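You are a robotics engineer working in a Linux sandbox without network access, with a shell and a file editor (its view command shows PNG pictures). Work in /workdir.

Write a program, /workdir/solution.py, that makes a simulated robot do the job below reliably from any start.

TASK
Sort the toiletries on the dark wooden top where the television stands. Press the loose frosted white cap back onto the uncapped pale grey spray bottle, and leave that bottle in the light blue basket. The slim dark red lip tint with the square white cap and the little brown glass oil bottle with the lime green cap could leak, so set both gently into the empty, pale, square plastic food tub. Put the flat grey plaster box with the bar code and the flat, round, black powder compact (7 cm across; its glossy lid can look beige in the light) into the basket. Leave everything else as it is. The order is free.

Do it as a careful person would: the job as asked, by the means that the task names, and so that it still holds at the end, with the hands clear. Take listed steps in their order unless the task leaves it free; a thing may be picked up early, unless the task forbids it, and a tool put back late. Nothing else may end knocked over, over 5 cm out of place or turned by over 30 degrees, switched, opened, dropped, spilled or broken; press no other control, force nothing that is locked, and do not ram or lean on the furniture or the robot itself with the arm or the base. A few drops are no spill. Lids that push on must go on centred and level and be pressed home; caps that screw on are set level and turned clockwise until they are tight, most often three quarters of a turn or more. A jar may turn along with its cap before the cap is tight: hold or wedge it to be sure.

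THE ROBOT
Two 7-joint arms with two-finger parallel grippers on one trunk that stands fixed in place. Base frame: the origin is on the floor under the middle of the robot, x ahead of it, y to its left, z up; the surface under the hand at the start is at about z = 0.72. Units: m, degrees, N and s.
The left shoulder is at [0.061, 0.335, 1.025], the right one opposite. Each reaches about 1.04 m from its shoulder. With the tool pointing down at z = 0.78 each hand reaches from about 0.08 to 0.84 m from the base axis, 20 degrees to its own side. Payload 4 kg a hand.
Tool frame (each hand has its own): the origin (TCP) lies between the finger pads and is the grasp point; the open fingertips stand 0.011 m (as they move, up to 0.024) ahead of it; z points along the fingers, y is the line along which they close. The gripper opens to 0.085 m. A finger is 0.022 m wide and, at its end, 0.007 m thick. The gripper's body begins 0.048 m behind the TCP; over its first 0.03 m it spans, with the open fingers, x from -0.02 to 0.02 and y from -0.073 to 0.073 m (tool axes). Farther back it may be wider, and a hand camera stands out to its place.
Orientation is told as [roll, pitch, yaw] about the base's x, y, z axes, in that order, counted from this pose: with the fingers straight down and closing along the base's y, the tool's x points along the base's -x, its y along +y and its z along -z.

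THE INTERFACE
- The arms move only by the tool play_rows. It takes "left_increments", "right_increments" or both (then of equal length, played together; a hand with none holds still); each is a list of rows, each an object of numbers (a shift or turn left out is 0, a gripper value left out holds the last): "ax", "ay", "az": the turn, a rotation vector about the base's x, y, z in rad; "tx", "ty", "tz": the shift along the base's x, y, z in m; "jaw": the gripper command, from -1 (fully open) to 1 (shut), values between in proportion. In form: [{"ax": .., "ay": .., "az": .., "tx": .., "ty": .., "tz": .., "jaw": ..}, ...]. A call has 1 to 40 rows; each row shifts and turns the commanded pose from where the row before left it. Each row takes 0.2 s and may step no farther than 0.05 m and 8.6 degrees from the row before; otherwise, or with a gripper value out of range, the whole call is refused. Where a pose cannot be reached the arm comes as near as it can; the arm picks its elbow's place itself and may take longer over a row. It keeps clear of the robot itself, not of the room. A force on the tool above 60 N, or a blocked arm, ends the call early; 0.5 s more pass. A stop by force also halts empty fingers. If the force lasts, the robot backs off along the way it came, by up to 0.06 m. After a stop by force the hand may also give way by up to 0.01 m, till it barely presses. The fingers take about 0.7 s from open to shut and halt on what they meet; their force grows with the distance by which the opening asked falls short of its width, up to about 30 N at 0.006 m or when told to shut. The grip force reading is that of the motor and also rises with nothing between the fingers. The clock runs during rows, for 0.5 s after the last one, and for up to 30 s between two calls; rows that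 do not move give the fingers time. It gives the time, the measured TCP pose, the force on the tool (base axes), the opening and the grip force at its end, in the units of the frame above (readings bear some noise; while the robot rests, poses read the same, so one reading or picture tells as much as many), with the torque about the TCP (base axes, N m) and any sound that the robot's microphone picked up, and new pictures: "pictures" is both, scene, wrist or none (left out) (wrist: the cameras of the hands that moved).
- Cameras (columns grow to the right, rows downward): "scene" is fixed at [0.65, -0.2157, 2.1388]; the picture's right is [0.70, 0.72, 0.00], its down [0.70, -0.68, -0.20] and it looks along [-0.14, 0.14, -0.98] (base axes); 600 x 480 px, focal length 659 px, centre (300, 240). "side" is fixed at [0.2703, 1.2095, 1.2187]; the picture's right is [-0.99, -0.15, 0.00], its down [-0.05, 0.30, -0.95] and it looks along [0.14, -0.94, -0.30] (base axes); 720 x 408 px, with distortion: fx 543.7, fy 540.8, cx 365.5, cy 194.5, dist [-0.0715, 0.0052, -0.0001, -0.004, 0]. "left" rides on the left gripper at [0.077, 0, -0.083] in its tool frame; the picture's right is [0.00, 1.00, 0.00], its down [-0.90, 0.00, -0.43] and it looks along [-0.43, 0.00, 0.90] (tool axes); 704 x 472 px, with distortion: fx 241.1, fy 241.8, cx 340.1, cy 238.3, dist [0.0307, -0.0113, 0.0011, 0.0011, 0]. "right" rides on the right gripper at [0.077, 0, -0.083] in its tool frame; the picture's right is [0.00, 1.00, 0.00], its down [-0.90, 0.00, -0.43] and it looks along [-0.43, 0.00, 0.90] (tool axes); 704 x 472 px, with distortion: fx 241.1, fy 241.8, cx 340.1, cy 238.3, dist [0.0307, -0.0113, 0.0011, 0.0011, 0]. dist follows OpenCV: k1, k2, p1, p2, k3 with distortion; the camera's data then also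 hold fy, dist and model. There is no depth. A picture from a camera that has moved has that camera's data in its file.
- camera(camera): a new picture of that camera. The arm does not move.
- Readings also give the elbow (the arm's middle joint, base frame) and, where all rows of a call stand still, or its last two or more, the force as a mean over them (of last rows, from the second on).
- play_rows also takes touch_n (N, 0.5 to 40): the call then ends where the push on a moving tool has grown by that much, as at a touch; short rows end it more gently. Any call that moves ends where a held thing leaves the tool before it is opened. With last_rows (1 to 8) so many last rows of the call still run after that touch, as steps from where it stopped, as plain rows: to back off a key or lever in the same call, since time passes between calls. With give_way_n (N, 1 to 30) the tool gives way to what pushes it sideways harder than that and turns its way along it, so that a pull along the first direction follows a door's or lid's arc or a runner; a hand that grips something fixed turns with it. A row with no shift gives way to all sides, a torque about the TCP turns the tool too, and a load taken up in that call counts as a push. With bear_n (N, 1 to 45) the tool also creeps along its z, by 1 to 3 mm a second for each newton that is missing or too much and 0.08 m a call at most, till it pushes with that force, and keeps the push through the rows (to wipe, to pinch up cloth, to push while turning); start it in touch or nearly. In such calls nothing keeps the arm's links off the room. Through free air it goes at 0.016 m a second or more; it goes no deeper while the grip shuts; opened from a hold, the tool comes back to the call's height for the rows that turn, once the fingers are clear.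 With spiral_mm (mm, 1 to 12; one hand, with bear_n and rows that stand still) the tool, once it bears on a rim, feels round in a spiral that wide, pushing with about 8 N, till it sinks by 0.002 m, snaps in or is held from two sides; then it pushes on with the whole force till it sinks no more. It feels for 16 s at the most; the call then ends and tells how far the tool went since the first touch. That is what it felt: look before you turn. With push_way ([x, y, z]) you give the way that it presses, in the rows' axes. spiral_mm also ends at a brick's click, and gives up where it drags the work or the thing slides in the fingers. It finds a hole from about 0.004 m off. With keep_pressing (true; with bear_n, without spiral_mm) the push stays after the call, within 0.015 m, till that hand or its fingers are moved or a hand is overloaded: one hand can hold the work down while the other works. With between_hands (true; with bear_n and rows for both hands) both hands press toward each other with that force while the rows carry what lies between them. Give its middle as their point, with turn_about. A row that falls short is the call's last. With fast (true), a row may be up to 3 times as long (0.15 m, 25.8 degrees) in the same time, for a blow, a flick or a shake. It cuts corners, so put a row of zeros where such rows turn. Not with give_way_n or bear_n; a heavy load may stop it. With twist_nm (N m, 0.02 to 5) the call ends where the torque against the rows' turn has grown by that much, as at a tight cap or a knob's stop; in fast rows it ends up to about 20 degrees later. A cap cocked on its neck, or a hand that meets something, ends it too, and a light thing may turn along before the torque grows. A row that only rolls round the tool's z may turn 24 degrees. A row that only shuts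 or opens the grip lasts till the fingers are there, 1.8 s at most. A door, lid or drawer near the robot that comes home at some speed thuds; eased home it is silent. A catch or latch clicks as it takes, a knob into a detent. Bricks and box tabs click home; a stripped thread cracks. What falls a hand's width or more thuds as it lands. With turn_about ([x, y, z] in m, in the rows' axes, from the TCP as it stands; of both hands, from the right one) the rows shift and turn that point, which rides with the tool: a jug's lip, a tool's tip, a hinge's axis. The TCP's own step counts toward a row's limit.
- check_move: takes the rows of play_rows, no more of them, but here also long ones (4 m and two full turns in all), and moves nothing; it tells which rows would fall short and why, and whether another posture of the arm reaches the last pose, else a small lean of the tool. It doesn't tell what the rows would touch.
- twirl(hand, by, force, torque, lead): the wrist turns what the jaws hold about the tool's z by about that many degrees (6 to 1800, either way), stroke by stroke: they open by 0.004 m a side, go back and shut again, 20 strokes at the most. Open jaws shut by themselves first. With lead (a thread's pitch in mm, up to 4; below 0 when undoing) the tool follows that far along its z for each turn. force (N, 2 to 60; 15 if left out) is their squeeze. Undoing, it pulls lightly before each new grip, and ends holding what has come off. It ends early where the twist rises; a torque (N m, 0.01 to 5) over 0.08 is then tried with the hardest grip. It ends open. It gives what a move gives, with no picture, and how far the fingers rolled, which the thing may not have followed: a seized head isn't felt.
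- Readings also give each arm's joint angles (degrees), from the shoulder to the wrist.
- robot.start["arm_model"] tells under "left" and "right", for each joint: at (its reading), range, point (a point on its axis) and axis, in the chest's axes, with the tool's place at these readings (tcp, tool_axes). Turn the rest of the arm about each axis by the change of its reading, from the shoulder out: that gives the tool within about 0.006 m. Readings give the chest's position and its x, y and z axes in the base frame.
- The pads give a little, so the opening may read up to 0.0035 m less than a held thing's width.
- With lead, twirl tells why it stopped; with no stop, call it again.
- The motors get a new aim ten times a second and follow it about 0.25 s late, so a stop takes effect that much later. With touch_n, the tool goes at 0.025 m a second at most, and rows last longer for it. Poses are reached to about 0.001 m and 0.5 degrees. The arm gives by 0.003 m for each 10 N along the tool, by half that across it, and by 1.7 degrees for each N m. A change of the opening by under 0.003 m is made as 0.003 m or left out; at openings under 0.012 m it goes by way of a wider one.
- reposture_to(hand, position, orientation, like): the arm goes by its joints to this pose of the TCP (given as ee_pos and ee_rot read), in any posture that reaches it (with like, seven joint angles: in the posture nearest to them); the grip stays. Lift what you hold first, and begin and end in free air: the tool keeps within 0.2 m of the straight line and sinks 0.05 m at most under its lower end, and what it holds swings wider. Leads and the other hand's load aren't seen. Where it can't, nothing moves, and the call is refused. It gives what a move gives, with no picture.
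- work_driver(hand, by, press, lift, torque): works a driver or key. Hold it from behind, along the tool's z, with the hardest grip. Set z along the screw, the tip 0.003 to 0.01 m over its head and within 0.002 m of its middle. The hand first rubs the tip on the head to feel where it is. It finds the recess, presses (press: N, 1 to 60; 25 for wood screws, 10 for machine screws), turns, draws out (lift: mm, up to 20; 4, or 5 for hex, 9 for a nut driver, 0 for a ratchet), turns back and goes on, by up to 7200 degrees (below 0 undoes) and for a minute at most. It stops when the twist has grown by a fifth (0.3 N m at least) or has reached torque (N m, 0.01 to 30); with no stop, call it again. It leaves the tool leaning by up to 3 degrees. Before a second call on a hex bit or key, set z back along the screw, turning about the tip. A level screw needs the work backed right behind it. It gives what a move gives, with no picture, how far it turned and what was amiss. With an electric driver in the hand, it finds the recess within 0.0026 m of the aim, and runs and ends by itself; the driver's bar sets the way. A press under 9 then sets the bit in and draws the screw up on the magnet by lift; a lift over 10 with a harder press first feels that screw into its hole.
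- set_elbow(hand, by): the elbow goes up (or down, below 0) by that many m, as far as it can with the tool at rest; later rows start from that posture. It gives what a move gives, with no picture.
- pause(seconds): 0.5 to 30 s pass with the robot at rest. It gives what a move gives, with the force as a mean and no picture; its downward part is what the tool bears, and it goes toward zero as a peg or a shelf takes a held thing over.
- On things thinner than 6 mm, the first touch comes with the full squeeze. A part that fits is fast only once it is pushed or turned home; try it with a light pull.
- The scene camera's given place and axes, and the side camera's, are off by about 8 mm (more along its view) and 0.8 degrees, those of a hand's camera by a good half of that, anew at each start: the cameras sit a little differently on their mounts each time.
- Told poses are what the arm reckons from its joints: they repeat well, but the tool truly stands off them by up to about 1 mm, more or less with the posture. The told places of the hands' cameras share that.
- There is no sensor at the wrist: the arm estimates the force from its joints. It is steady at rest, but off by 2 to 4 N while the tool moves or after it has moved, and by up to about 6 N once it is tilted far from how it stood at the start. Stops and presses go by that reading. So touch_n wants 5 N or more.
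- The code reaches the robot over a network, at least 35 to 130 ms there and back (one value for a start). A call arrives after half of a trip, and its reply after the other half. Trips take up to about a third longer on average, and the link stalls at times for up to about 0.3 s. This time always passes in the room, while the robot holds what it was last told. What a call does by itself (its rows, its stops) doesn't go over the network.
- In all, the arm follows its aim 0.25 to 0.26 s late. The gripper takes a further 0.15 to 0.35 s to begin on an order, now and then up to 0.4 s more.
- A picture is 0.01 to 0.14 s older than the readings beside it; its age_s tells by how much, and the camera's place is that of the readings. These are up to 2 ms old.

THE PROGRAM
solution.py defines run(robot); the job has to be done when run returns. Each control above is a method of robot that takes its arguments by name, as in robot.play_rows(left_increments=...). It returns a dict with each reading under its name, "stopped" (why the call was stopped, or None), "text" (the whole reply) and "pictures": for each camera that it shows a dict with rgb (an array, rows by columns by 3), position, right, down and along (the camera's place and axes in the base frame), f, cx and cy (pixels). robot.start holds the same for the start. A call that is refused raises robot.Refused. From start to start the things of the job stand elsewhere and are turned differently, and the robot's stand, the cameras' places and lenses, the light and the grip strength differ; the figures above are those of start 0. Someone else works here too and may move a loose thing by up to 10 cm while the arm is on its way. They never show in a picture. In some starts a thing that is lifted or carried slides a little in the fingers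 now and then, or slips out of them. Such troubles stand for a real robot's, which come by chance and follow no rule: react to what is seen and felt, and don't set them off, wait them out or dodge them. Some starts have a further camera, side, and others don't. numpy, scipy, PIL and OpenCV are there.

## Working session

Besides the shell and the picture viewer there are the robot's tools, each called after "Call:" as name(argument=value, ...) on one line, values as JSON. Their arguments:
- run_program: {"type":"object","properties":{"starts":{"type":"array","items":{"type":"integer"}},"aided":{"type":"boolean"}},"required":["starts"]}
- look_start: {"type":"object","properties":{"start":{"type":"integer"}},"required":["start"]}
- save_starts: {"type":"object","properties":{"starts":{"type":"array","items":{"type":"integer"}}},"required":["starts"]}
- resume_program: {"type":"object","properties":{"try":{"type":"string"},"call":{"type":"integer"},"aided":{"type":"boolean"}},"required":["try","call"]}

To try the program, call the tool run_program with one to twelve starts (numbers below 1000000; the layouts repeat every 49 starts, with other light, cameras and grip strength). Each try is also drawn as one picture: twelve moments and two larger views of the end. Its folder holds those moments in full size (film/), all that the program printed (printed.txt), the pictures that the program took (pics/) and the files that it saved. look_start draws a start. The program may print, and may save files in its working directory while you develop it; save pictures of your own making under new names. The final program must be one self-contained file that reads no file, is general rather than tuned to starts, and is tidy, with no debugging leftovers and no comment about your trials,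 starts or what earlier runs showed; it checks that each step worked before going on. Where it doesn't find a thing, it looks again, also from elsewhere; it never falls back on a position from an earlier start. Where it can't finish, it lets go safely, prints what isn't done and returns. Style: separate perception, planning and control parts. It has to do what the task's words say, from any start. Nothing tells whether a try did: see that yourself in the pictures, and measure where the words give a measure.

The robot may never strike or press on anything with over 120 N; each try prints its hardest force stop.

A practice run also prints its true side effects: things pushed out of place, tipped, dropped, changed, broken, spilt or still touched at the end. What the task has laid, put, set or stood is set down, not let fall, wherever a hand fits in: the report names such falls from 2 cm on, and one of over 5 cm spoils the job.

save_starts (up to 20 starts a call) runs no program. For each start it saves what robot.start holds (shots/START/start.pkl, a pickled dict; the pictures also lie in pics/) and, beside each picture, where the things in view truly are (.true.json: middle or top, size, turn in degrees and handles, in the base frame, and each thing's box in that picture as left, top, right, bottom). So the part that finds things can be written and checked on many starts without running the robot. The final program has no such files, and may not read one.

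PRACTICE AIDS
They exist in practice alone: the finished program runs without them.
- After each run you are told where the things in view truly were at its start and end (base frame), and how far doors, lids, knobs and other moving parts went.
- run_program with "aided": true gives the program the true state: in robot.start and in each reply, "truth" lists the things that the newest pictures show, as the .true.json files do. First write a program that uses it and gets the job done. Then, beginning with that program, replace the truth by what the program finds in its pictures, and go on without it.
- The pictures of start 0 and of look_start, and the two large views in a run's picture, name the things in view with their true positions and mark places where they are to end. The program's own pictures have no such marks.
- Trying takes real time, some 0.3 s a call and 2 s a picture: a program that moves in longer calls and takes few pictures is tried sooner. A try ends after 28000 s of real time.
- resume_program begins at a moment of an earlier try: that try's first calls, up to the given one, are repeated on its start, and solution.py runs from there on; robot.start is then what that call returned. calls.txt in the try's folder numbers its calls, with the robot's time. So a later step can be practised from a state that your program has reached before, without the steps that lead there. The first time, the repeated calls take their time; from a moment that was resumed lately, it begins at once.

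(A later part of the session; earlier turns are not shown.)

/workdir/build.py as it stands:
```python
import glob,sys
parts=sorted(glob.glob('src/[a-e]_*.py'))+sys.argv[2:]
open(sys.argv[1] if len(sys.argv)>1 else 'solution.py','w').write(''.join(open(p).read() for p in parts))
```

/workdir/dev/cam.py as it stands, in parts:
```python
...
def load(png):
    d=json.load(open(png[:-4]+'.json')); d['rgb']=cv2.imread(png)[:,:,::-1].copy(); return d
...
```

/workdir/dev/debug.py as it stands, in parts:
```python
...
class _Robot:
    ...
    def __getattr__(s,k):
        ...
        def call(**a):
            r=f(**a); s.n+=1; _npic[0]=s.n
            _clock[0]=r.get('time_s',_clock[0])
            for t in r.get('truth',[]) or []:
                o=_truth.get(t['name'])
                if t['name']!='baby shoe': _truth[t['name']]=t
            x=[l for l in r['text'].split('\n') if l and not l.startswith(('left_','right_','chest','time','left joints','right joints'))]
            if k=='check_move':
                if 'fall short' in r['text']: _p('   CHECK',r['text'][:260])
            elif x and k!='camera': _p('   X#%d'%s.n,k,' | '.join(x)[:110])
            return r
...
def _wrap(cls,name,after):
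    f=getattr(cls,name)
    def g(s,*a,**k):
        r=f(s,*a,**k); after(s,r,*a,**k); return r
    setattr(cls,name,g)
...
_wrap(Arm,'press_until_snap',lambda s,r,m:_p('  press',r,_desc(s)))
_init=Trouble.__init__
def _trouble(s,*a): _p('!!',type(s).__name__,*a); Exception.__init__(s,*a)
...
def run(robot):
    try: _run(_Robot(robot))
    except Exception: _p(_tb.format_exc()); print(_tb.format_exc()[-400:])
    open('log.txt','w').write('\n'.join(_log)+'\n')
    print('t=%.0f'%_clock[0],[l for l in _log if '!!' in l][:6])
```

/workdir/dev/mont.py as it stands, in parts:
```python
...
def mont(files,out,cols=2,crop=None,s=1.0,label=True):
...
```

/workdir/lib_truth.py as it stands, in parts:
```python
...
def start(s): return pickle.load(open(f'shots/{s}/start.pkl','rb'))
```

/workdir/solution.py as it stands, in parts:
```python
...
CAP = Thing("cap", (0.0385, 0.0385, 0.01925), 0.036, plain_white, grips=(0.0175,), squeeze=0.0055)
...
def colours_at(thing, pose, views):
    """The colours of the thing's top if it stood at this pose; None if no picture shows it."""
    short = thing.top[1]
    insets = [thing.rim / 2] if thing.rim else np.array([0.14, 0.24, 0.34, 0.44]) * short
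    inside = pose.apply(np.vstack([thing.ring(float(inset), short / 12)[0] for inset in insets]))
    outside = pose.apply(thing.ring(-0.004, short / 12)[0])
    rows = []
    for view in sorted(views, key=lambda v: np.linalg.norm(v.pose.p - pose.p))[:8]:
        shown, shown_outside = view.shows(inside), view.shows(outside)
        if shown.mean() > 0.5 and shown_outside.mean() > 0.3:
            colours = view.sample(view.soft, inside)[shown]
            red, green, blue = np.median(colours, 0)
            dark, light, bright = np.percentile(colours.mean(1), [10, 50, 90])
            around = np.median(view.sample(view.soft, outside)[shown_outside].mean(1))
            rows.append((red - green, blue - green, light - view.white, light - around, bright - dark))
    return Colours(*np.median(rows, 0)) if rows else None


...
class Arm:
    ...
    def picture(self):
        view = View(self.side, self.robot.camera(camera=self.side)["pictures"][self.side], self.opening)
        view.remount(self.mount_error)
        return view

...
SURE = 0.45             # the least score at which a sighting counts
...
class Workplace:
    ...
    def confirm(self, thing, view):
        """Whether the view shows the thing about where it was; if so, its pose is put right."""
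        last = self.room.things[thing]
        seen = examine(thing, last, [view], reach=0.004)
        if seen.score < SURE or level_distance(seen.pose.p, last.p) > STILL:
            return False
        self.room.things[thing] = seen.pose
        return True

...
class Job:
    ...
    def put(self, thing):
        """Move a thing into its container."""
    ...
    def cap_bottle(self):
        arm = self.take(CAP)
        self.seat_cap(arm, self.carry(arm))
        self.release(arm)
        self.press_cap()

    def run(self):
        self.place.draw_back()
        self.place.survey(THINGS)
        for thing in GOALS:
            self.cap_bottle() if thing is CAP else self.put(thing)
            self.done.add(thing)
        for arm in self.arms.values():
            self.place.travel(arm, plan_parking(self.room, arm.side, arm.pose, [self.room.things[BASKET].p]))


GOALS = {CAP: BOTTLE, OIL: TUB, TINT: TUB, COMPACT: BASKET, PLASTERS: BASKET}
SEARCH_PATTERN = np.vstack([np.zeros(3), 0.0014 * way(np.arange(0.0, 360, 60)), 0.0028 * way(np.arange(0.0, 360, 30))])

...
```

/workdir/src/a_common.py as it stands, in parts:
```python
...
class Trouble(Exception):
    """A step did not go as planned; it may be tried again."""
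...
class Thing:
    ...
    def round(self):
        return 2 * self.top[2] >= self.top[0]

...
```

```bash
cd /workdir && python - <<'E'
from dev.mont import mont
import glob,pickle
f=sorted(glob.glob('runs/014_start0/pics/*right.png')); print([x[-13:-10] for x in f]); print([x[-12:-9] for x in sorted(glob.glob('runs/014_start0/pics/*left.png'))])
mont(['runs/014_start0/pics/%s.png'%n for n in ('074_right','080_right','155_left','184_right','190_right','163_left')],'pics/m.png',2)
st=pickle.load(open('shots/0/start.pkl','rb'))
for h in ('left','right'): print([j['range'] for j in st['arm_model'][h]['joints']] if 'joints' in st['arm_model'][h] else st['arm_model'][h])
E
sed -n 1,64p runs/014_start0/calls.txt | cut -c1-110 | grep -v check_move | head -50
```

```text
['000', '040', '043', '047', '052', '055', '059', '064', '067', '073', '080', '084', '088', '094', '203', '207', '210', '217', '220', '223', '226', '229', '232', '235', '238', '242', '245', '248', '251', '254', '257', '260', '263']
['000', '010', '014', '017', '020', '024', '028', '033', '136', '141', '145', '152', '163', '166', '170', '178', '187', '196']
2 1.0 s play_rows
4 2.3 s play_rows
6 8.7 s play_rows
8 12.0 s play_rows
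9 12.1 s camera
11 15.5 s play_rows
12 15.6 s camera
14 17.0 s play_rows
15 17.1 s camera
17 20.5 s play_rows
18 20.6 s camera
20 24.5 s play_rows
21 24.6 s camera
23 26.2 s play_rows
24 26.4 s camera
26 29.9 s play_rows
27 32.3 s set_elbow
28 32.4 s camera
30 36.8 s play_rows
32 40.9 s play_rows
33 43.4 s set_elbow
34 43.5 s camera
36 44.8 s play_rows
37 44.9 s camera
39 48.4 s play_rows
40 48.5 s camera
42 52.0 s play_rows
43 54.4 s set_elbow
44 54.5 s camera
46 55.8 s play_rows
47 55.9 s camera
49 59.9 s play_rows
50 59.9 s camera
52 63.8 s play_rows
53 67.1 s set_elbow
54 67.2 s camera
56 71.3 s play_rows
57 71.4 s camera
60 74.4 s play_rows
61 76.5 s set_elbow
62 76.6 s camera
64 96.0 s play_rows[ WARN:0@0.008] global loadsave.cpp:275 findDecoder imread_('runs/014_start0/pics/074_right.png'): can't open/read file: check file path/integrity
Traceback (most recent call last):
  File "<stdin>", line 4, in <module>
  File "/workdir/dev/mont.py", line 9, in mont
    if label and isinstance(f,str): cv2.putText(im,f.replace('runs/','').replace('/pics','')[-34:],(2,12),0,0.45,(0,255,255),1)
                                    ~~~~~~~~~~~^^^^^^^^^^^^^^^^^^^^^^^^^^^^^^^^^^^^^^^^^^^^^^^^^^^^^^^^^^^^^^^^^^^^^^^^^^^^^^^^
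cv2.error: OpenCV(4.12.0) :-1: error: (-5:Bad argument) in function 'putText'
> Overload resolution failed:
>  - img data type = object is not supported
>  - Expected Ptr<cv::UMat> for argument 'img'
```

View /workdir/pics/m.png

```text
The path /workdir/pics/m.png does not exist. Please provide a valid path.
```

```bash
cd /workdir && python - <<'E'
from dev.ed import *
sub('dev/debug.py',"r=f(**a); s.n+=1; _npic[0]=s.n","r=f(**a); s.n+=1; _npic[0]+=k=='camera'\n            if k=='camera': _meta.append(dict(call=s.n,side=a['camera'],truth=r.get('truth'),**{n:r.get(a['camera']+'_'+n) for n in ('opening','joint angles','elbow','ee_pos','ee_rot')}))")
sub('dev/debug.py',"_log=[]","_log=[]; _meta=[]; _job=[]")
sub('dev/debug.py',"    open('log.txt','w')","    _pk.dump(dict(meta=_meta,errors={h:(a.mount_error.p,a.mount_error.R) for h,a in _job[0].arms.items() if a.mount_error}),open('meta.pkl','wb'))\n    open('log.txt','w')")
sub('dev/debug.py',"_init=Trouble.__init__","_wrap(Workplace,'__init__',lambda s,r,*a:_job.append(s))\n_init=Trouble.__init__")
E
cat > dev/pic.py <<'E'
import sys,glob
from dev.mont import mont
def files(d): return [None]+sorted(f for f in glob.glob(d+'/pics/*.png') if '/000_' not in f and f.endswith(('left.png','right.png','scene.png')))
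if __name__=='__main__':
    F=files(sys.argv[1]); mont([F[int(n)] for n in sys.argv[2:]],'pics/m.png',2 if len(sys.argv)<9 else 3,s=1.0 if len(sys.argv)<9 else 0.7)
E
python - <<'E'
from dev.mont import mont
import pickle
mont(['runs/014_start0/pics/%s.png'%n for n in ('088_right','094_right','187_left','210_right','217_right','196_left')],'pics/m.png',2)
st=pickle.load(open('shots/0/start.pkl','rb'))
print(str(st['arm_model']['right'])[:900])
E
```

```text
{'at': [-26.3, 32.14, -65.93, 82.52, 29.29, 83.87, 140.73], 'range': [[-175.0, 175.0], [-126.0, 126.0], [-175.0, 175.0], [2.0, 145.0], [-175.0, 175.0], [-117.0, 117.0], [-175.0, 175.0]], 'point': [[0.06, -0.33, -0.1284], [0.0576, -0.3348, 0.0], [0.1551, -0.3901, 0.1781], [0.2522, -0.4352, 0.3594], [0.4095, -0.2996, 0.3406], [0.4909, -0.2328, 0.3295], [0.4912, -0.2325, 0.1621]], 'axis': [[0.0, 0.0, 1.0], [0.4431, 0.8965, 0.0], [-0.4769, 0.2357, -0.8467], [-0.5124, 0.7082, 0.4858], [-0.7702, -0.6292, 0.1048], [-0.6327, 0.7744, -0.0009], [-0.0021, -0.0005, 1.0]], 'slides': [False, False, False, False, False, False, False], 'tcp': [0.4915, -0.2325, 0.02], 'tool_axes': [[-1.0, 0.0003, -0.0021], [0.0003, 1.0, 0.0005], [0.0021, 0.0005, -1.0]]}
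```

View /workdir/pics/m.png

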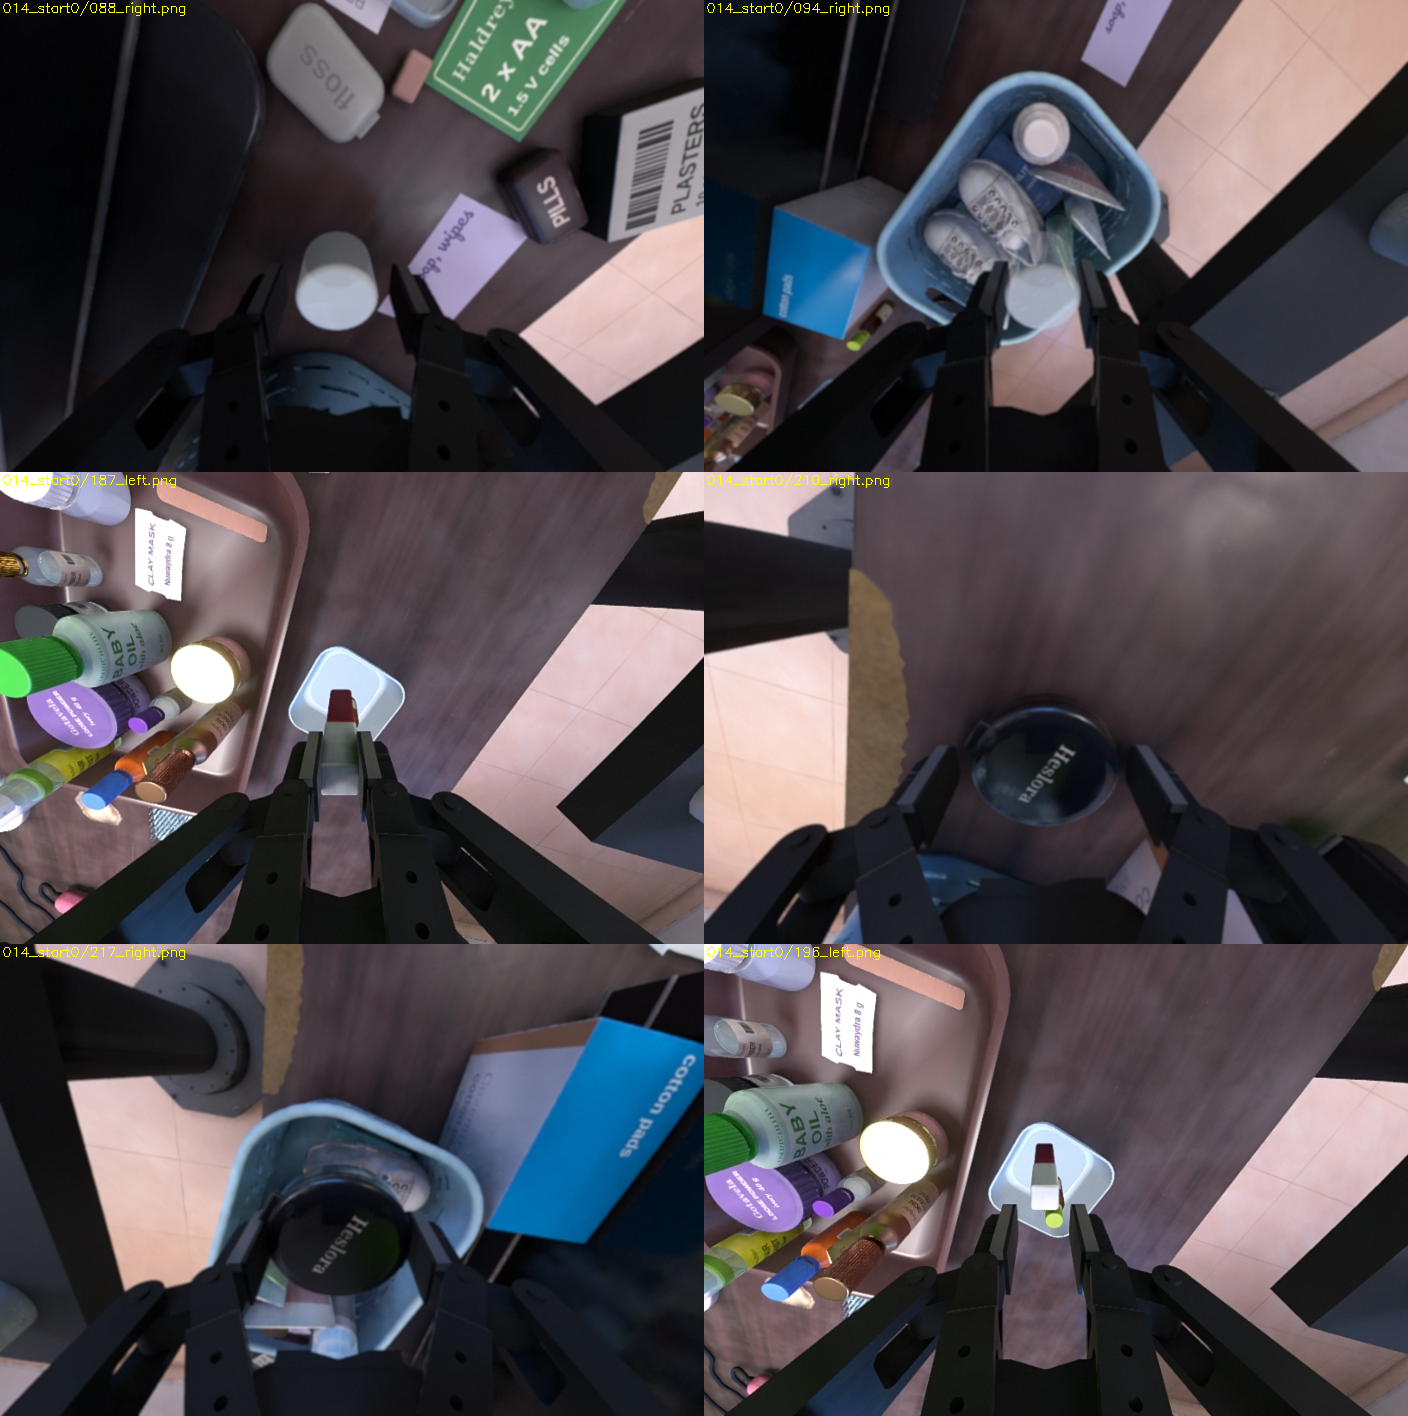

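```bash
cd /workdir && python - <<'E'
from dev.ed import *
sub(B,'if shown.mean() > 0.5 and shown_outside.mean() > 0.3:','if shown.mean() > 0.3 and shown_outside.mean() > 0.2:')
sub(J,'if seen.score < SURE or level_distance','if seen.support < SURE or level_distance')
sub(J,'''        for thing in GOALS:
            self.cap_bottle() if thing is CAP else self.put(thing)
            self.done.add(thing)
''','''        for thing in GOALS:
            with suppress(Trouble):
                self.cap_bottle() if thing is CAP else self.put(thing)
                self.done.add(thing)
            for arm in self.arms.values():
                if arm.hold:
                    return
                arm.picture()
''')
E
python build.py solution.py dev/debug.py && python -c "import solution"
```

```text
(no output)
```

Call:
run_program(starts=[1,4,12,14,35,41], aided=true)

```text
start 1: the program ran to its end; ended at 77 s after 62 calls; force stops 0; side effects: none; picture: runs/015_start1/film.png
truly, at the start (base frame, m): face mist bottle middle [0.48, -0.199, 0.779], turned 30.0 degrees; lip tint middle [0.433, -0.029, 0.757], turned -65.0 degrees; food box middle [0.558, 0.427, 0.745], turned -118.0 degrees; hair oil bottle middle [0.56, 0.12, 0.755], turned -90.0 degrees; powder compact middle [0.577, 0.243, 0.725], turned -29.0 degrees; plastic basket middle [0.46, -0.117, 0.774], turned -103.0 degrees; plaster box middle [0.422, -0.411, 0.729], turned -40.0 degrees; face mist bottle button middle [0.48, -0.199, 0.848], slid to -0.0 (shut 0.0, open 0.005); lid middle [0.56, 0.12, 0.787], turned -90.0 degrees; television middle [0.676, -0.265, 0.925], turned -90.0 degrees; lip tint cap middle [0.433, -0.029, 0.803], turned -65.0 degrees; body scrub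 tube middle [0.438, -0.18, 0.782], turned -171.0 degrees; face wash tube middle [0.412, -0.12, 0.782], turned 140.0 degrees; day cream tube middle [0.406, -0.153, 0.78], turned 161.0 degrees; baby shoe middle [0.482, -0.12, 0.774]; baby shoe middle [0.491, -0.062, 0.774]
truly, at the end (base frame, m): face mist bottle middle [0.48, -0.199, 0.779], turned 30.0 degrees; lip tint middle [0.433, -0.029, 0.757], turned -65.0 degrees; food box middle [0.558, 0.427, 0.745], turned -118.0 degrees; hair oil bottle middle [0.56, 0.12, 0.755], turned -90.0 degrees; powder compact middle [0.577, 0.243, 0.725], turned -29.0 degrees; plastic basket middle [0.46, -0.117, 0.774], turned -103.0 degrees; plaster box middle [0.422, -0.411, 0.729], turned -40.0 degrees; battery pack middle [0.508, -0.442, 0.728], turned -86.0 degrees; coat button middle [0.55, -0.521, 0.722], turned -90.0 degrees; finger ring middle [0.558, -0.493, 0.723], turned -90.0 degrees; earbud case lid middle [0.597, -0.554, 0.738], turned to -0.0 degrees (shut 0.0, open 105.0); balm jar lid middle [0.608, -0.498, 0.744], turned -90.0 degrees; hair pin middle [0.556, -0.455, 0.723], turned -94.0 degrees; clear pin tray middle [0.563, -0.453, 0.726], turned -88.0 degrees; earbud case middle [0.597, -0.554, 0.727], turned -86.0 degrees; balm jar middle [0.608, -0.498, 0.733], turned -90.0 degrees
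truly, parts that move: face mist bottle button slides from 0 (shut) to 5 (open) mm: -0 at the start, -0 to -0 on the way, -0 at the end; powder compact lid turns from 0 (shut) to 110 (open) degrees: -0 at the start, -0 to -0 on the way, -0 at the end; television power button slides from 0 (shut) to 2 (open) mm: -0 at the start, -0 to -0 on the way, -0 at the end; pill box lid turns from 0 (shut) to 105 (open) degrees: -0 at the start, -0 to -0 on the way, -0 at the end; floss box lid turns from 0 (shut) to 105 (open) degrees: -0 at the start, -0 to -0 on the way, -0 at the end; earbud case lid turns from 0 (shut) to 105 (open) degrees: -0 at the start, -0 to -0 on the way, -0 at the end
                     ~~~~~~~~~~~~~~^^^^^^^
  File "solution.py", line 1400, in spots_for
    return Spots(self.room.things[BOTTLE].p[None] + CAP_SEAT * UP, np.zeros(1))
                 ~~~~~~~~~~~~~~~~^^^^^^^^
KeyError: Thing(name='spray bottle', top=(0.0205, 0.0205, 0.01025), height=0.132, looks=<function plain_white at 0x7f1275ca5120>, rim=0.0, girth=0.039, grips=(), play=0.008, squeeze=0.008)

t=77 []

start 4: the program ran to its end; ended at 243 s after 280 calls; force stops 1, the hardest at 73 N; side effects: television was pushed out of place; powder compact was let fall 4 cm into its place; picture: runs/015_start4/film.png
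truly, at the start (base frame, m): face mist bottle middle [0.517, -0.091, 0.779], turned -15.0 degrees; lip tint middle [0.604, 0.062, 0.757], turned -110.0 degrees; food box middle [0.838, 0.212, 0.745], turned 81.0 degrees; hair oil bottle middle [0.799, 0.078, 0.755], turned -135.0 degrees; powder compact middle [0.689, 0.142, 0.725], turned 139.0 degrees; plastic basket middle [0.561, -0.019, 0.774], turned -148.0 degrees; plaster box middle [0.326, -0.201, 0.729], turned -85.0 degrees; television middle [0.609, -0.277, 0.925], turned -135.0 degrees; face mist bottle button middle [0.517, -0.091, 0.848], slid to -0.0 (shut 0.0, open 0.005); face mist bottle cap middle [0.481, -0.184, 0.738], turned -135.0 degrees; floss box lid middle [0.461, -0.271, 0.733], turned to -0.0 degrees (shut 0.0, open 105.0); body scrub tube middle [0.5, -0.048, 0.782], turned 144.0 degrees; floss box middle [0.461, -0.271, 0.725], turned -148.0 degrees; eraser middle [0.427, -0.264, 0.724], turned -130.0 degrees; pill box lid middle [0.371, -0.196, 0.732], turned to -0.0 degrees (shut 0.0, open 105.0); paper slip middle [0.417, -0.157, 0.72], its own corners [[0.427, -0.107, 0.72], [0.369, -0.174, 0.72], [0.407, -0.206, 0.72], [0.465, -0.14, 0.72]], 100% lying open
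truly, at the end (base frame, m): face mist bottle middle [0.516, -0.087, 0.779], turned -10.0 degrees; lip tint middle [0.59, 0.078, 0.757], turned -98.0 degrees; food box middle [0.838, 0.212, 0.745], turned 81.0 degrees; hair oil bottle middle [0.824, 0.2, 0.758], turned -85.0 degrees; powder compact middle [0.548, 0.057, 0.757], turned -144.0 degrees; plastic basket middle [0.553, -0.011, 0.774], turned -143.0 degrees; plaster box middle [0.6, -0.039, 0.799], turned -142.0 degrees; lip tint cap middle [0.59, 0.078, 0.803], turned -98.0 degrees; powder compact lid middle [0.542, 0.066, 0.757], turned to -0.0 degrees (shut 0.0, open 110.0); face wash tube middle [0.511, 0.017, 0.782], turned 105.0 degrees; day cream tube middle [0.488, -0.003, 0.78], turned 121.0 degrees; baby shoe middle [0.612, 0.012, 0.774]
truly, parts that move: face mist bottle button slides from 0 (shut) to 5 (open) mm: -0 at the start, -0 to -0 on the way, -0 at the end; floss box lid turns from 0 (shut) to 105 (open) degrees: -0 at the start, -0 to -0 on the way, -0 at the end; pill box lid turns from 0 (shut) to 105 (open) degrees: -0 at the start, -0 to -0 on the way, -0 at the end; powder compact lid turns from 0 (shut) to 110 (open) degrees: -0 at the start, -0 to -0 on the way, -0 at the end; television power button slides from 0 (shut) to 2 (open) mm: -0 at the start, -0 to -0 on the way, -0 at the end; earbud case lid turns from 0 (shut) to 105 (open) degrees: -0 at the start, -0 to -0 on the way, -0 at the end
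t=243 ['115.3 !! Trouble the right arm was stopped: stopped in row 7 (right hand): the force on the tool passed its limit at 73 N (the readings are from after the stop); the commanded pose is now the measured one', '165.6 !! Trouble no way to take and place the lip tint']

start 12: the program ran to its end; ended at 238 s after 236 calls; force stops 0; side effects: none; picture: runs/015_start12/film.png
truly, at the start (base frame, m): face mist bottle middle [0.481, 0.351, 0.779], turned 30.0 degrees; lip tint middle [0.433, 0.521, 0.757], turned -65.0 degrees; food box middle [0.515, 0.922, 0.745], turned -64.0 degrees; hair oil bottle middle [0.56, 0.67, 0.755], turned -90.0 degrees; powder compact middle [0.448, 0.676, 0.725], turned -113.0 degrees; plastic basket middle [0.461, 0.433, 0.774], turned -103.0 degrees; plaster box middle [0.423, 0.138, 0.729], turned -40.0 degrees; lip tint cap middle [0.433, 0.521, 0.803], turned -65.0 degrees; lid middle [0.56, 0.67, 0.787], turned -90.0 degrees; baby shoe middle [0.491, 0.488, 0.774]; cotton pad box middle [0.593, 0.551, 0.775], turned -90.0 degrees; face mist bottle button middle [0.481, 0.351, 0.848], slid to -0.0 (shut 0.0, open 0.005); face wash tube middle [0.413, 0.43, 0.782], turned 140.0 degrees; baby shoe middle [0.482, 0.43, 0.774]; powder compact lid middle [0.448, 0.676, 0.735], turned to -0.0 degrees (shut 0.0, open 110.0); soap box middle [0.484, 0.487, 0.74], turned -13.0 degrees
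truly, at the end (base frame, m): face mist bottle middle [0.481, 0.351, 0.779], turned 30.0 degrees; lip tint middle [0.533, 0.916, 0.757], turned -109.0 degrees; food box middle [0.515, 0.922, 0.745], turned -64.0 degrees; hair oil bottle middle [0.496, 0.926, 0.758], turned 20.0 degrees; powder compact middle [0.412, 0.478, 0.757], turned 73.0 degrees; plastic basket middle [0.46, 0.433, 0.774], turned -103.0 degrees; plaster box middle [0.513, 0.45, 0.792], turned 69.0 degrees; powder compact lid middle [0.402, 0.482, 0.757], turned to -0.0 degrees (shut 0.0, open 110.0); face wash tube middle [0.41, 0.43, 0.782], turned 142.0 degrees; baby shoe middle [0.486, 0.488, 0.774]; lid middle [0.496, 0.926, 0.79], turned 20.0 degrees; lip tint cap middle [0.533, 0.916, 0.803], turned -109.0 degrees; day cream tube middle [0.406, 0.397, 0.78], turned 161.0 degrees; soap box middle [0.484, 0.487, 0.74], turned -13.0 degrees
truly, parts that move: face mist bottle button slides from 0 (shut) to 5 (open) mm: -0 at the start, -0 to -0 on the way, -0 at the end; powder compact lid turns from 0 (shut) to 110 (open) degrees: -0 at the start, -0 to -0 on the way, -0 at the end; pill box lid turns from 0 (shut) to 105 (open) degrees: -0 at the start, -0 to -0 on the way, -0 at the end; floss box lid turns from 0 (shut) to 105 (open) degrees: -0 at the start, -0 to -0 on the way, -0 at the end; television power button slides from 0 (shut) to 2 (open) mm: -0 at the start, -0 to -0 on the way, -0 at the end
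t=238 []

start 14: the program ran to its end; ended at 41 s after 54 calls; force stops 0; side effects: none; picture: runs/015_start14/film.png
truly, at the start (base frame, m): face mist bottle middle [0.517, -0.091, 0.779], turned -15.0 degrees; lip tint middle [0.604, 0.062, 0.757], turned -110.0 degrees; food box middle [0.835, 0.25, 0.745], turned 19.0 degrees; hair oil bottle middle [0.799, 0.078, 0.755], turned -135.0 degrees; powder compact middle [0.916, 0.152, 0.725], turned 22.0 degrees; plastic basket middle [0.561, -0.019, 0.774], turned -148.0 degrees; plaster box middle [0.326, -0.201, 0.729], turned -85.0 degrees; television middle [0.609, -0.277, 0.925], turned -135.0 degrees; face mist bottle button middle [0.517, -0.091, 0.848], slid to -0.0 (shut 0.0, open 0.005); lip tint cap middle [0.604, 0.062, 0.803], turned -110.0 degrees; face wash tube middle [0.525, 0.012, 0.782], turned 95.0 degrees; day cream tube middle [0.497, -0.006, 0.78], turned 116.0 degrees; body scrub tube middle [0.5, -0.048, 0.782], turned 144.0 degrees; baby shoe middle [0.622, -0.002, 0.774]; baby shoe middle [0.574, -0.036, 0.774]; day cream tube cap middle [0.497, -0.006, 0.732], turned 116.0 degrees
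truly, at the end (base frame, m): face mist bottle middle [0.517, -0.091, 0.779], turned -15.0 degrees; lip tint middle [0.604, 0.062, 0.757], turned -110.0 degrees; food box middle [0.835, 0.25, 0.745], turned 19.0 degrees; hair oil bottle middle [0.799, 0.078, 0.755], turned -135.0 degrees; powder compact middle [0.916, 0.152, 0.725], turned 22.0 degrees; plastic basket middle [0.561, -0.019, 0.774], turned -148.0 degrees; plaster box middle [0.326, -0.201, 0.729], turned -85.0 degrees; battery pack middle [0.365, -0.283, 0.728], turned -131.0 degrees; coat button middle [0.339, -0.368, 0.722], turned -135.0 degrees; finger ring middle [0.365, -0.355, 0.723], turned -135.0 degrees; hair pin middle [0.39, -0.326, 0.723], turned -139.0 degrees; balm jar lid middle [0.396, -0.393, 0.744], turned -135.0 degrees; clear pin tray middle [0.396, -0.33, 0.726], turned -133.0 degrees; pill box lid middle [0.371, -0.196, 0.732], turned to -0.0 degrees (shut 0.0, open 105.0); earbud case lid middle [0.349, -0.425, 0.738], turned to -0.0 degrees (shut 0.0, open 105.0); hair pin middle [0.414, -0.322, 0.723], turned -129.0 degrees
truly, parts that move: face mist bottle button slides from 0 (shut) to 5 (open) mm: -0 at the start, -0 to -0 on the way, -0 at the end; television power button slides from 0 (shut) to 2 (open) mm: -0 at the start, -0 to -0 on the way, -0 at the end; powder compact lid turns from 0 (shut) to 110 (open) degrees: -0 at the start, -0 to -0 on the way, -0 at the end; pill box lid turns from 0 (shut) to 105 (open) degrees: -0 at the start, -0 to -0 on the way, -0 at the end; floss box lid turns from 0 (shut) to 105 (open) degrees: -0 at the start, -0 to -0 on the way, -0 at the end; earbud case lid turns from 0 (shut) to 105 (open) degrees: -0 at the start, -0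 to -0 on the way, -0 at the end
                     ~~~~~~~~~~~~~~^^^^^^^
  File "solution.py", line 1400, in spots_for
    return Spots(self.room.things[BOTTLE].p[None] + CAP_SEAT * UP, np.zeros(1))
                 ~~~~~~~~~~~~~~~~^^^^^^^^
KeyError: Thing(name='spray bottle', top=(0.0205, 0.0205, 0.01025), height=0.132, looks=<function plain_white at 0x7fe201275120>, rim=0.0, girth=0.039, grips=(), play=0.008, squeeze=0.008)

t=40 []

start 35: the program ran to its end; ended at 261 s after 255 calls; force stops 0; side effects: powder compact was let fall 4 cm into its place; picture: runs/015_start35/film.png
truly, at the start (base frame, m): face mist bottle middle [0.68, -0.199, 0.779], turned 30.0 degrees; lip tint middle [0.633, -0.029, 0.757], turned -65.0 degrees; food box middle [0.639, 0.426, 0.745], turned -127.0 degrees; hair oil bottle middle [0.76, 0.12, 0.755], turned -90.0 degrees; powder compact middle [0.777, 0.239, 0.725], turned -12.0 degrees; plastic basket middle [0.66, -0.117, 0.774], turned -103.0 degrees; plaster box middle [0.622, -0.412, 0.729], turned -40.0 degrees; face mist bottle button middle [0.68, -0.199, 0.848], slid to -0.0 (shut 0.0, open 0.005); day cream tube middle [0.606, -0.153, 0.78], turned 161.0 degrees; face wash tube middle [0.612, -0.12, 0.782], turned 140.0 degrees; body scrub tube middle [0.638, -0.18, 0.782], turned -171.0 degrees; lip tint cap middle [0.633, -0.029, 0.803], turned -65.0 degrees; baby shoe middle [0.682, -0.12, 0.774]
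truly, at the end (base frame, m): face mist bottle middle [0.681, -0.199, 0.779], turned 30.0 degrees; lip tint middle [0.658, 0.426, 0.757], turned 10.0 degrees; food box middle [0.639, 0.426, 0.745], turned -127.0 degrees; hair oil bottle middle [0.626, 0.426, 0.758], turned -146.0 degrees; powder compact middle [0.626, -0.054, 0.756], turned -112.0 degrees; plastic basket middle [0.66, -0.117, 0.774], turned -103.0 degrees; plaster box middle [0.716, -0.094, 0.801], turned -101.0 degrees; face mist bottle button middle [0.681, -0.199, 0.848], slid to -0.0 (shut 0.0, open 0.005); face mist bottle cap middle [0.681, -0.199, 0.843], turned -55.0 degrees; pill box lid middle [0.651, -0.376, 0.732], turned to -0.0 degrees (shut 0.0, open 105.0); pill box middle [0.651, -0.376, 0.724], turned -112.0 degrees; body scrub tube middle [0.638, -0.18, 0.782], turned -171.0 degrees; paper slip middle [0.656, -0.316, 0.72], its own corners [[0.628, -0.274, 0.72], [0.634, -0.362, 0.72], [0.684, -0.358, 0.72], [0.678, -0.27, 0.72]], 100% lying open; lid middle [0.626, 0.426, 0.79], turned -146.0 degrees; day cream tube middle [0.606, -0.153, 0.78], turned 161.0 degrees; lip tint cap middle [0.658, 0.426, 0.803], turned 10.0 degrees
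truly, parts that move: face mist bottle button slides from 0 (shut) to 5 (open) mm: -0 at the start, -0 to -0 on the way, -0 at the end; television power button slides from 0 (shut) to 2 (open) mm: -0 at the start, -0 to -0 on the way, -0 at the end; powder compact lid turns from 0 (shut) to 110 (open) degrees: -0 at the start, -0 to -0 on the way, -0 at the end; pill box lid turns from 0 (shut) to 105 (open) degrees: -0 at the start, -0 to -0 on the way, -0 at the end; floss box lid turns from 0 (shut) to 105 (open) degrees: -0 at the start, -0 to -0 on the way, -0 at the end; earbud case lid turns from 0 (shut) to 105 (open) degrees: -0 at the start, -0 to -0 on the way, -0 at the end
t=261 []

start 41: the program ran to its end; ended at 39 s after 55 calls; force stops 0; side effects: none; picture: runs/015_start41/film.png
truly, at the start (base frame, m): face mist bottle middle [0.553, -0.056, 0.779], turned -15.0 degrees; lip tint middle [0.639, 0.098, 0.757], turned -110.0 degrees; food box middle [0.951, 0.418, 0.745], turned -97.0 degrees; hair oil bottle middle [0.834, 0.113, 0.755], turned -135.0 degrees; powder compact middle [0.773, 0.238, 0.725], turned 82.0 degrees; plastic basket middle [0.596, 0.016, 0.774], turned -148.0 degrees; plaster box middle [0.361, -0.165, 0.729], turned -85.0 degrees; lip tint cap middle [0.639, 0.098, 0.803], turned -110.0 degrees; face mist bottle button middle [0.553, -0.056, 0.848], slid to -0.0 (shut 0.0, open 0.005); face wash tube middle [0.56, 0.048, 0.782], turned 95.0 degrees; day cream tube middle [0.533, 0.029, 0.78], turned 116.0 degrees; television middle [0.645, -0.241, 0.925], turned -135.0 degrees; body scrub tube middle [0.536, -0.012, 0.782], turned 144.0 degrees; baby shoe middle [0.657, 0.033, 0.774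]; baby shoe middle [0.61, -0.001, 0.774]; pill box lid middle [0.407, -0.16, 0.732], turned to -0.0 degrees (shut 0.0, open 105.0)
truly, at the end (base frame, m): face mist bottle middle [0.553, -0.056, 0.779], turned -15.0 degrees; lip tint middle [0.639, 0.098, 0.757], turned -110.0 degrees; food box middle [0.951, 0.418, 0.745], turned -97.0 degrees; hair oil bottle middle [0.834, 0.113, 0.755], turned -135.0 degrees; powder compact middle [0.773, 0.238, 0.725], turned 82.0 degrees; plastic basket middle [0.596, 0.016, 0.774], turned -148.0 degrees; plaster box middle [0.361, -0.165, 0.729], turned -85.0 degrees; earbud case lid middle [0.384, -0.389, 0.738], turned to -0.0 degrees (shut 0.0, open 105.0); coat button middle [0.374, -0.333, 0.722], turned -135.0 degrees; balm jar lid middle [0.432, -0.358, 0.744], turned -135.0 degrees; finger ring middle [0.4, -0.319, 0.723], turned -135.0 degrees; earbud case middle [0.384, -0.39, 0.727], turned -131.0 degrees; battery pack middle [0.401, -0.248, 0.728], turned -131.0 degrees; balm jar middle [0.432, -0.358, 0.733], turned -135.0 degrees; hair pin middle [0.425, -0.291, 0.723], turned -139.0 degrees; clear pin tray middle [0.432, -0.294, 0.726], turned -133.0 degrees
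truly, parts that move: face mist bottle button slides from 0 (shut) to 5 (open) mm: -0 at the start, -0 to -0 on the way, -0 at the end; pill box lid turns from 0 (shut) to 105 (open) degrees: -0 at the start, -0 to -0 on the way, -0 at the end; powder compact lid turns from 0 (shut) to 110 (open) degrees: -0 at the start, -0 to -0 on the way, -0 at the end; television power button slides from 0 (shut) to 2 (open) mm: -0 at the start, -0 to -0 on the way, -0 at the end; floss box lid turns from 0 (shut) to 105 (open) degrees: -0 at the start, -0 to -0 on the way, -0 at the end; earbud case lid turns from 0 (shut) to 105 (open) degrees: -0 at the start, -0 to -0 on the way, -0 at the end
                     ~~~~~~~~~~~~~~^^^^^^^
  File "solution.py", line 1400, in spots_for
    return Spots(self.room.things[BOTTLE].p[None] + CAP_SEAT * UP, np.zeros(1))
                 ~~~~~~~~~~~~~~~~^^^^^^^^
KeyError: Thing(name='spray bottle', top=(0.0205, 0.0205, 0.01025), height=0.132, looks=<function plain_white at 0x7fc21e805120>, rim=0.0, girth=0.039, grips=(), play=0.008, squeeze=0.008)

t=39 []
```

```bash
cd /workdir && for s in 1 14 41; do echo == $s; grep -v "^ *File\|^  *[a-zA-Z~^]" runs/015_start$s/log.txt | cut -c1-150 | head -14; done; echo == 4; cut -c1-170 runs/015_start4/log.txt | sed -n 1,32p; python - <<'E'
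import pickle,numpy as np
for s in (4,1):
    m=pickle.load(open(f'runs/015_start{s}/meta.pkl','rb'))['meta']
    for i,x in enumerate(m[:24]): print(i+1,x['side'][0],np.round(x['joint angles']).astype(int).tolist(),np.round(x['ee_pos'],2).tolist(),np.round(x['elbow'],2).tolist())
E
```

```text
== 1
 77.1 search basket err [-0.6, 0.2, 0.0] tilt 0
 77.1 search tub err [0.4, -2.6, 0.0] tilt 0
 77.1 search spray bottle False
 77.1 search cap err [-0.9, 0.1, 0.0] tilt 0
 77.1 search lip tint err [-1.1, 0.0, 0.0] tilt 0
 77.1 search oil bottle err [0.1, -2.3, 1.5] tilt 0
 77.1 search plaster box err [-0.8, -0.9, 0.0] tilt 0
 77.1 search powder compact err [0.1, -2.4, 0.5] tilt 0
 77.1 Traceback (most recent call last):
KeyError: Thing(name='spray bottle', top=(0.0205, 0.0205, 0.01025), height=0.132, looks=<function plain_white at 0x7f1275ca5120>, rim=0.0, girth=0.039

== 14
 40.5 search basket err [-0.2, -0.3, 0.0] tilt 0
 40.5 search tub err [0.1, -1.2, 0.0] tilt 0
 40.5 search spray bottle False
 40.5 search cap err [0.1, 0.7, 0.0] tilt 0
 40.5 search lip tint err [-0.5, -0.7, 0.0] tilt 0
 40.5 search oil bottle err [0.5, -1.6, 1.5] tilt 0
 40.5 search plaster box err [-0.3, 0.4, 0.0] tilt 0
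 40.5 search powder compact err [0.4, -1.5, 0.5] tilt 0
 40.5 Traceback (most recent call last):
KeyError: Thing(name='spray bottle', top=(0.0205, 0.0205, 0.01025), height=0.132, looks=<function plain_white at 0x7fe201275120>, rim=0.0, girth=0.039

== 41
 39.0 search basket err [-1.3, 1.6, -0.0] tilt 0
 39.0 search tub err [-2.3, 2.1, 0.0] tilt 0
 39.0 search spray bottle False
 39.0 search cap err [1.2, 0.8, 0.0] tilt 0
 39.0 search lip tint err [-1.7, 1.6, 0.0] tilt 0
 39.0 search oil bottle err [-1.2, 1.9, 1.5] tilt 0
 39.0 search plaster box err [1.2, 0.7, 0.0] tilt 0
 39.0 search powder compact err [-2.1, 2.5, 0.5] tilt 0
 39.0 Traceback (most recent call last):
KeyError: Thing(name='spray bottle', top=(0.0205, 0.0205, 0.01025), height=0.132, looks=<function plain_white at 0x7fc21e805120>, rim=0.0, girth=0.039

== 4
 37.5 search basket err [1.3, -1.0, -0.0] tilt 0
 37.5 search tub err [2.5, -0.5, 0.0] tilt 0
 37.5 search spray bottle err [1.3, -1.3, 0.0] tilt None
 37.5 search cap err [0.7, -1.3, 0.0] tilt 0
 37.5 search lip tint err [1.4, -0.2, -0.0] tilt 0
 37.5 search oil bottle err [2.6, -1.0, 1.5] tilt 0
 37.5 search plaster box err [0.3, -1.5, 0.0] tilt 0
 37.5 search powder compact err [2.2, 0.3, 0.5] tilt 0
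 62.8 confirm#17 cap True 1.00 1.00 err [1.9, -1.3, 0.0] tilt 0
 66.2   lower 0.7875 False l [0.4824, -0.1833, 0.7884] h-90 l8 q[20, 56, 31] F[0.5, -1.1, 0.9] o0.0544/0
 66.2 confirm#18 cap True 1.00 1.00 err [1.7, -1.4, 0.0] tilt 0
 68.5   lower 0.7600 False l [0.4828, -0.1834, 0.7593] h-90 l8 q[20, 53, 31] F[0.8, 0.1, 0.3] o0.0544/0
 68.5 confirm#19 cap True 0.95 1.00 err [2.0, -1.5, 0.0] tilt 0
 70.4   grip l [0.4829, -0.1835, 0.7601] h-90 l8 q[20, 53, 31] F[0.5, -0.2, 0.4] o0.0368/9
 73.8   in hand#20 err [-0.5, -1.5, 1.1] tilt 0
 73.8 confirm#20 spray bottle False 0.38 1.00 err [1.9, -3.4, 0.0] tilt None
 74.7   in hand#21 err [-0.5, -1.7, 0.5] tilt 0
 75.7   in hand#22 err [-1.2, -2.5, 1.0] tilt 0
 77.0   in hand#23 err [-0.3, -2.2, 0.6] tilt 0
 77.0 search spray bottle err [1.5, -0.9, 0.0] tilt None
 78.1   in hand#24 err [-0.4, -2.2, 0.7] tilt 0
 78.1 confirm#24 spray bottle True 0.78 1.00 err [1.2, -0.9, 0.0] tilt None
 85.6   lower 0.8783 False l [0.5177, -0.0862, 0.8775] h-99 l8 q[18, 64, 48] F[1.7, -0.5, 0.8] o0.0384/14
 88.2    X#99 play_rows stopped in row 6 (left hand): the force on the tool changed by as much as was asked; the commanded pose now li
 88.2   lower 0.8603 True l [0.5177, -0.0863, 0.8751] h-99 l8 q[19, 63, 48] F[1.0, -0.8, 1.1] o0.0384/14
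 93.3    X#106 play_rows stopped in row 3 (left hand): the force on the tool changed by as much as was asked; the commanded pose now li
 93.3   lower 0.8603 True l [0.519, -0.0857, 0.8749] h-100 l8 q[19, 63, 48] F[1.0, -1.0, 0.6] o0.0384/14
 96.3    X#110 play_rows stopped in row 5 (left hand): the force on the tool changed by as much as was asked; the commanded pose now li
 96.3   lower 0.8603 True l [0.5175, -0.0848, 0.875] h-100 l8 q[19, 64, 48] F[1.8, -0.6, 1.0] o0.0384/14
101.5    X#117 play_rows stopped in row 5 (left hand): the force on the tool changed by as much as was asked; the commanded pose now li
101.5   lower 0.8603 True l [0.517, -0.0851, 0.8751] h-99 l8 q[19, 64, 48] F[0.3, -0.5, -0.1] o0.0384/14
107.9    X#124 play_rows stopped in row 10 (left hand): the force on the tool changed by as much as was asked; the commanded pose now lAttributeError: 'NoneType' object has no attribute 'rint'

The above exception was the direct cause of the following exception:

Traceback (most recent call last):
  File "<stdin>", line 4, in <module>
TypeError: loop of ufunc does not support argument 0 of type NoneType which has no callable rint method
```

```bash
cd /workdir && cut -c1-150 runs/015_start4/log.txt | sed -n 33,40p; python - <<'E'
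import pickle,numpy as np
m=pickle.load(open(f'runs/015_start4/meta.pkl','rb'))['meta']; print({k:v for k,v in m[0].items() if k!='truth'})
E
grep -n "1[01][0-9]\.[0-9] s" runs/015_start4/calls.txt | tail -12; ls runs/015_start4/film
```

```text
107.9   lower 0.8603 True l [0.5164, -0.0872, 0.8664] h-100 l8 q[19, 63, 48] F[2.2, -1.1, 1.8] o0.0384/15
115.3    X#131 play_rows stops so far: 1, the hardest at 73 N | stopped in row 7 (right hand): the force on the tool passed its limit a
115.3 !! Trouble the right arm was stopped: stopped in row 7 (right hand): the force on the tool passed its limit at 73 N (the readings are from after
117.9    X#135 play_rows stops so far: 1, the hardest at 73 N
120.8    X#137 play_rows stops so far: 1, the hardest at 73 N
122.0    X#138 play_rows stops so far: 1, the hardest at 73 N
122.0 confirm#27 oil bottle True 1.00 1.00 err [2.0, -0.5, 1.5] tilt 0
124.7    X#141 play_rows stops so far: 1, the hardest at 73 N
{'call': 7, 'side': 'left', 'opening': None, 'joint angles': None, 'elbow': None, 'ee_pos': None, 'ee_rot': None}
125:125 109.1 s play_rows
126:126 109.1 s check_move
127:127 110.3 s play_rows
128:128 110.3 s check_move
129:129 113.4 s play_rows
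130:130 113.5 s check_move
131:131 115.3 s play_rows
132:132 115.4 s camera
133:133 115.4 s camera
134:134 115.6 s check_move
135:135 117.9 s play_rows
136:136 117.9 s check_move
00_0s.png
01_20s.png
02_33s.png
03_68s.png
04_86s.png
05_102s.png
06_115s.png
07_137s.png
08_162s.png
09_192s.png
10_214s.png
11_243s.png
```

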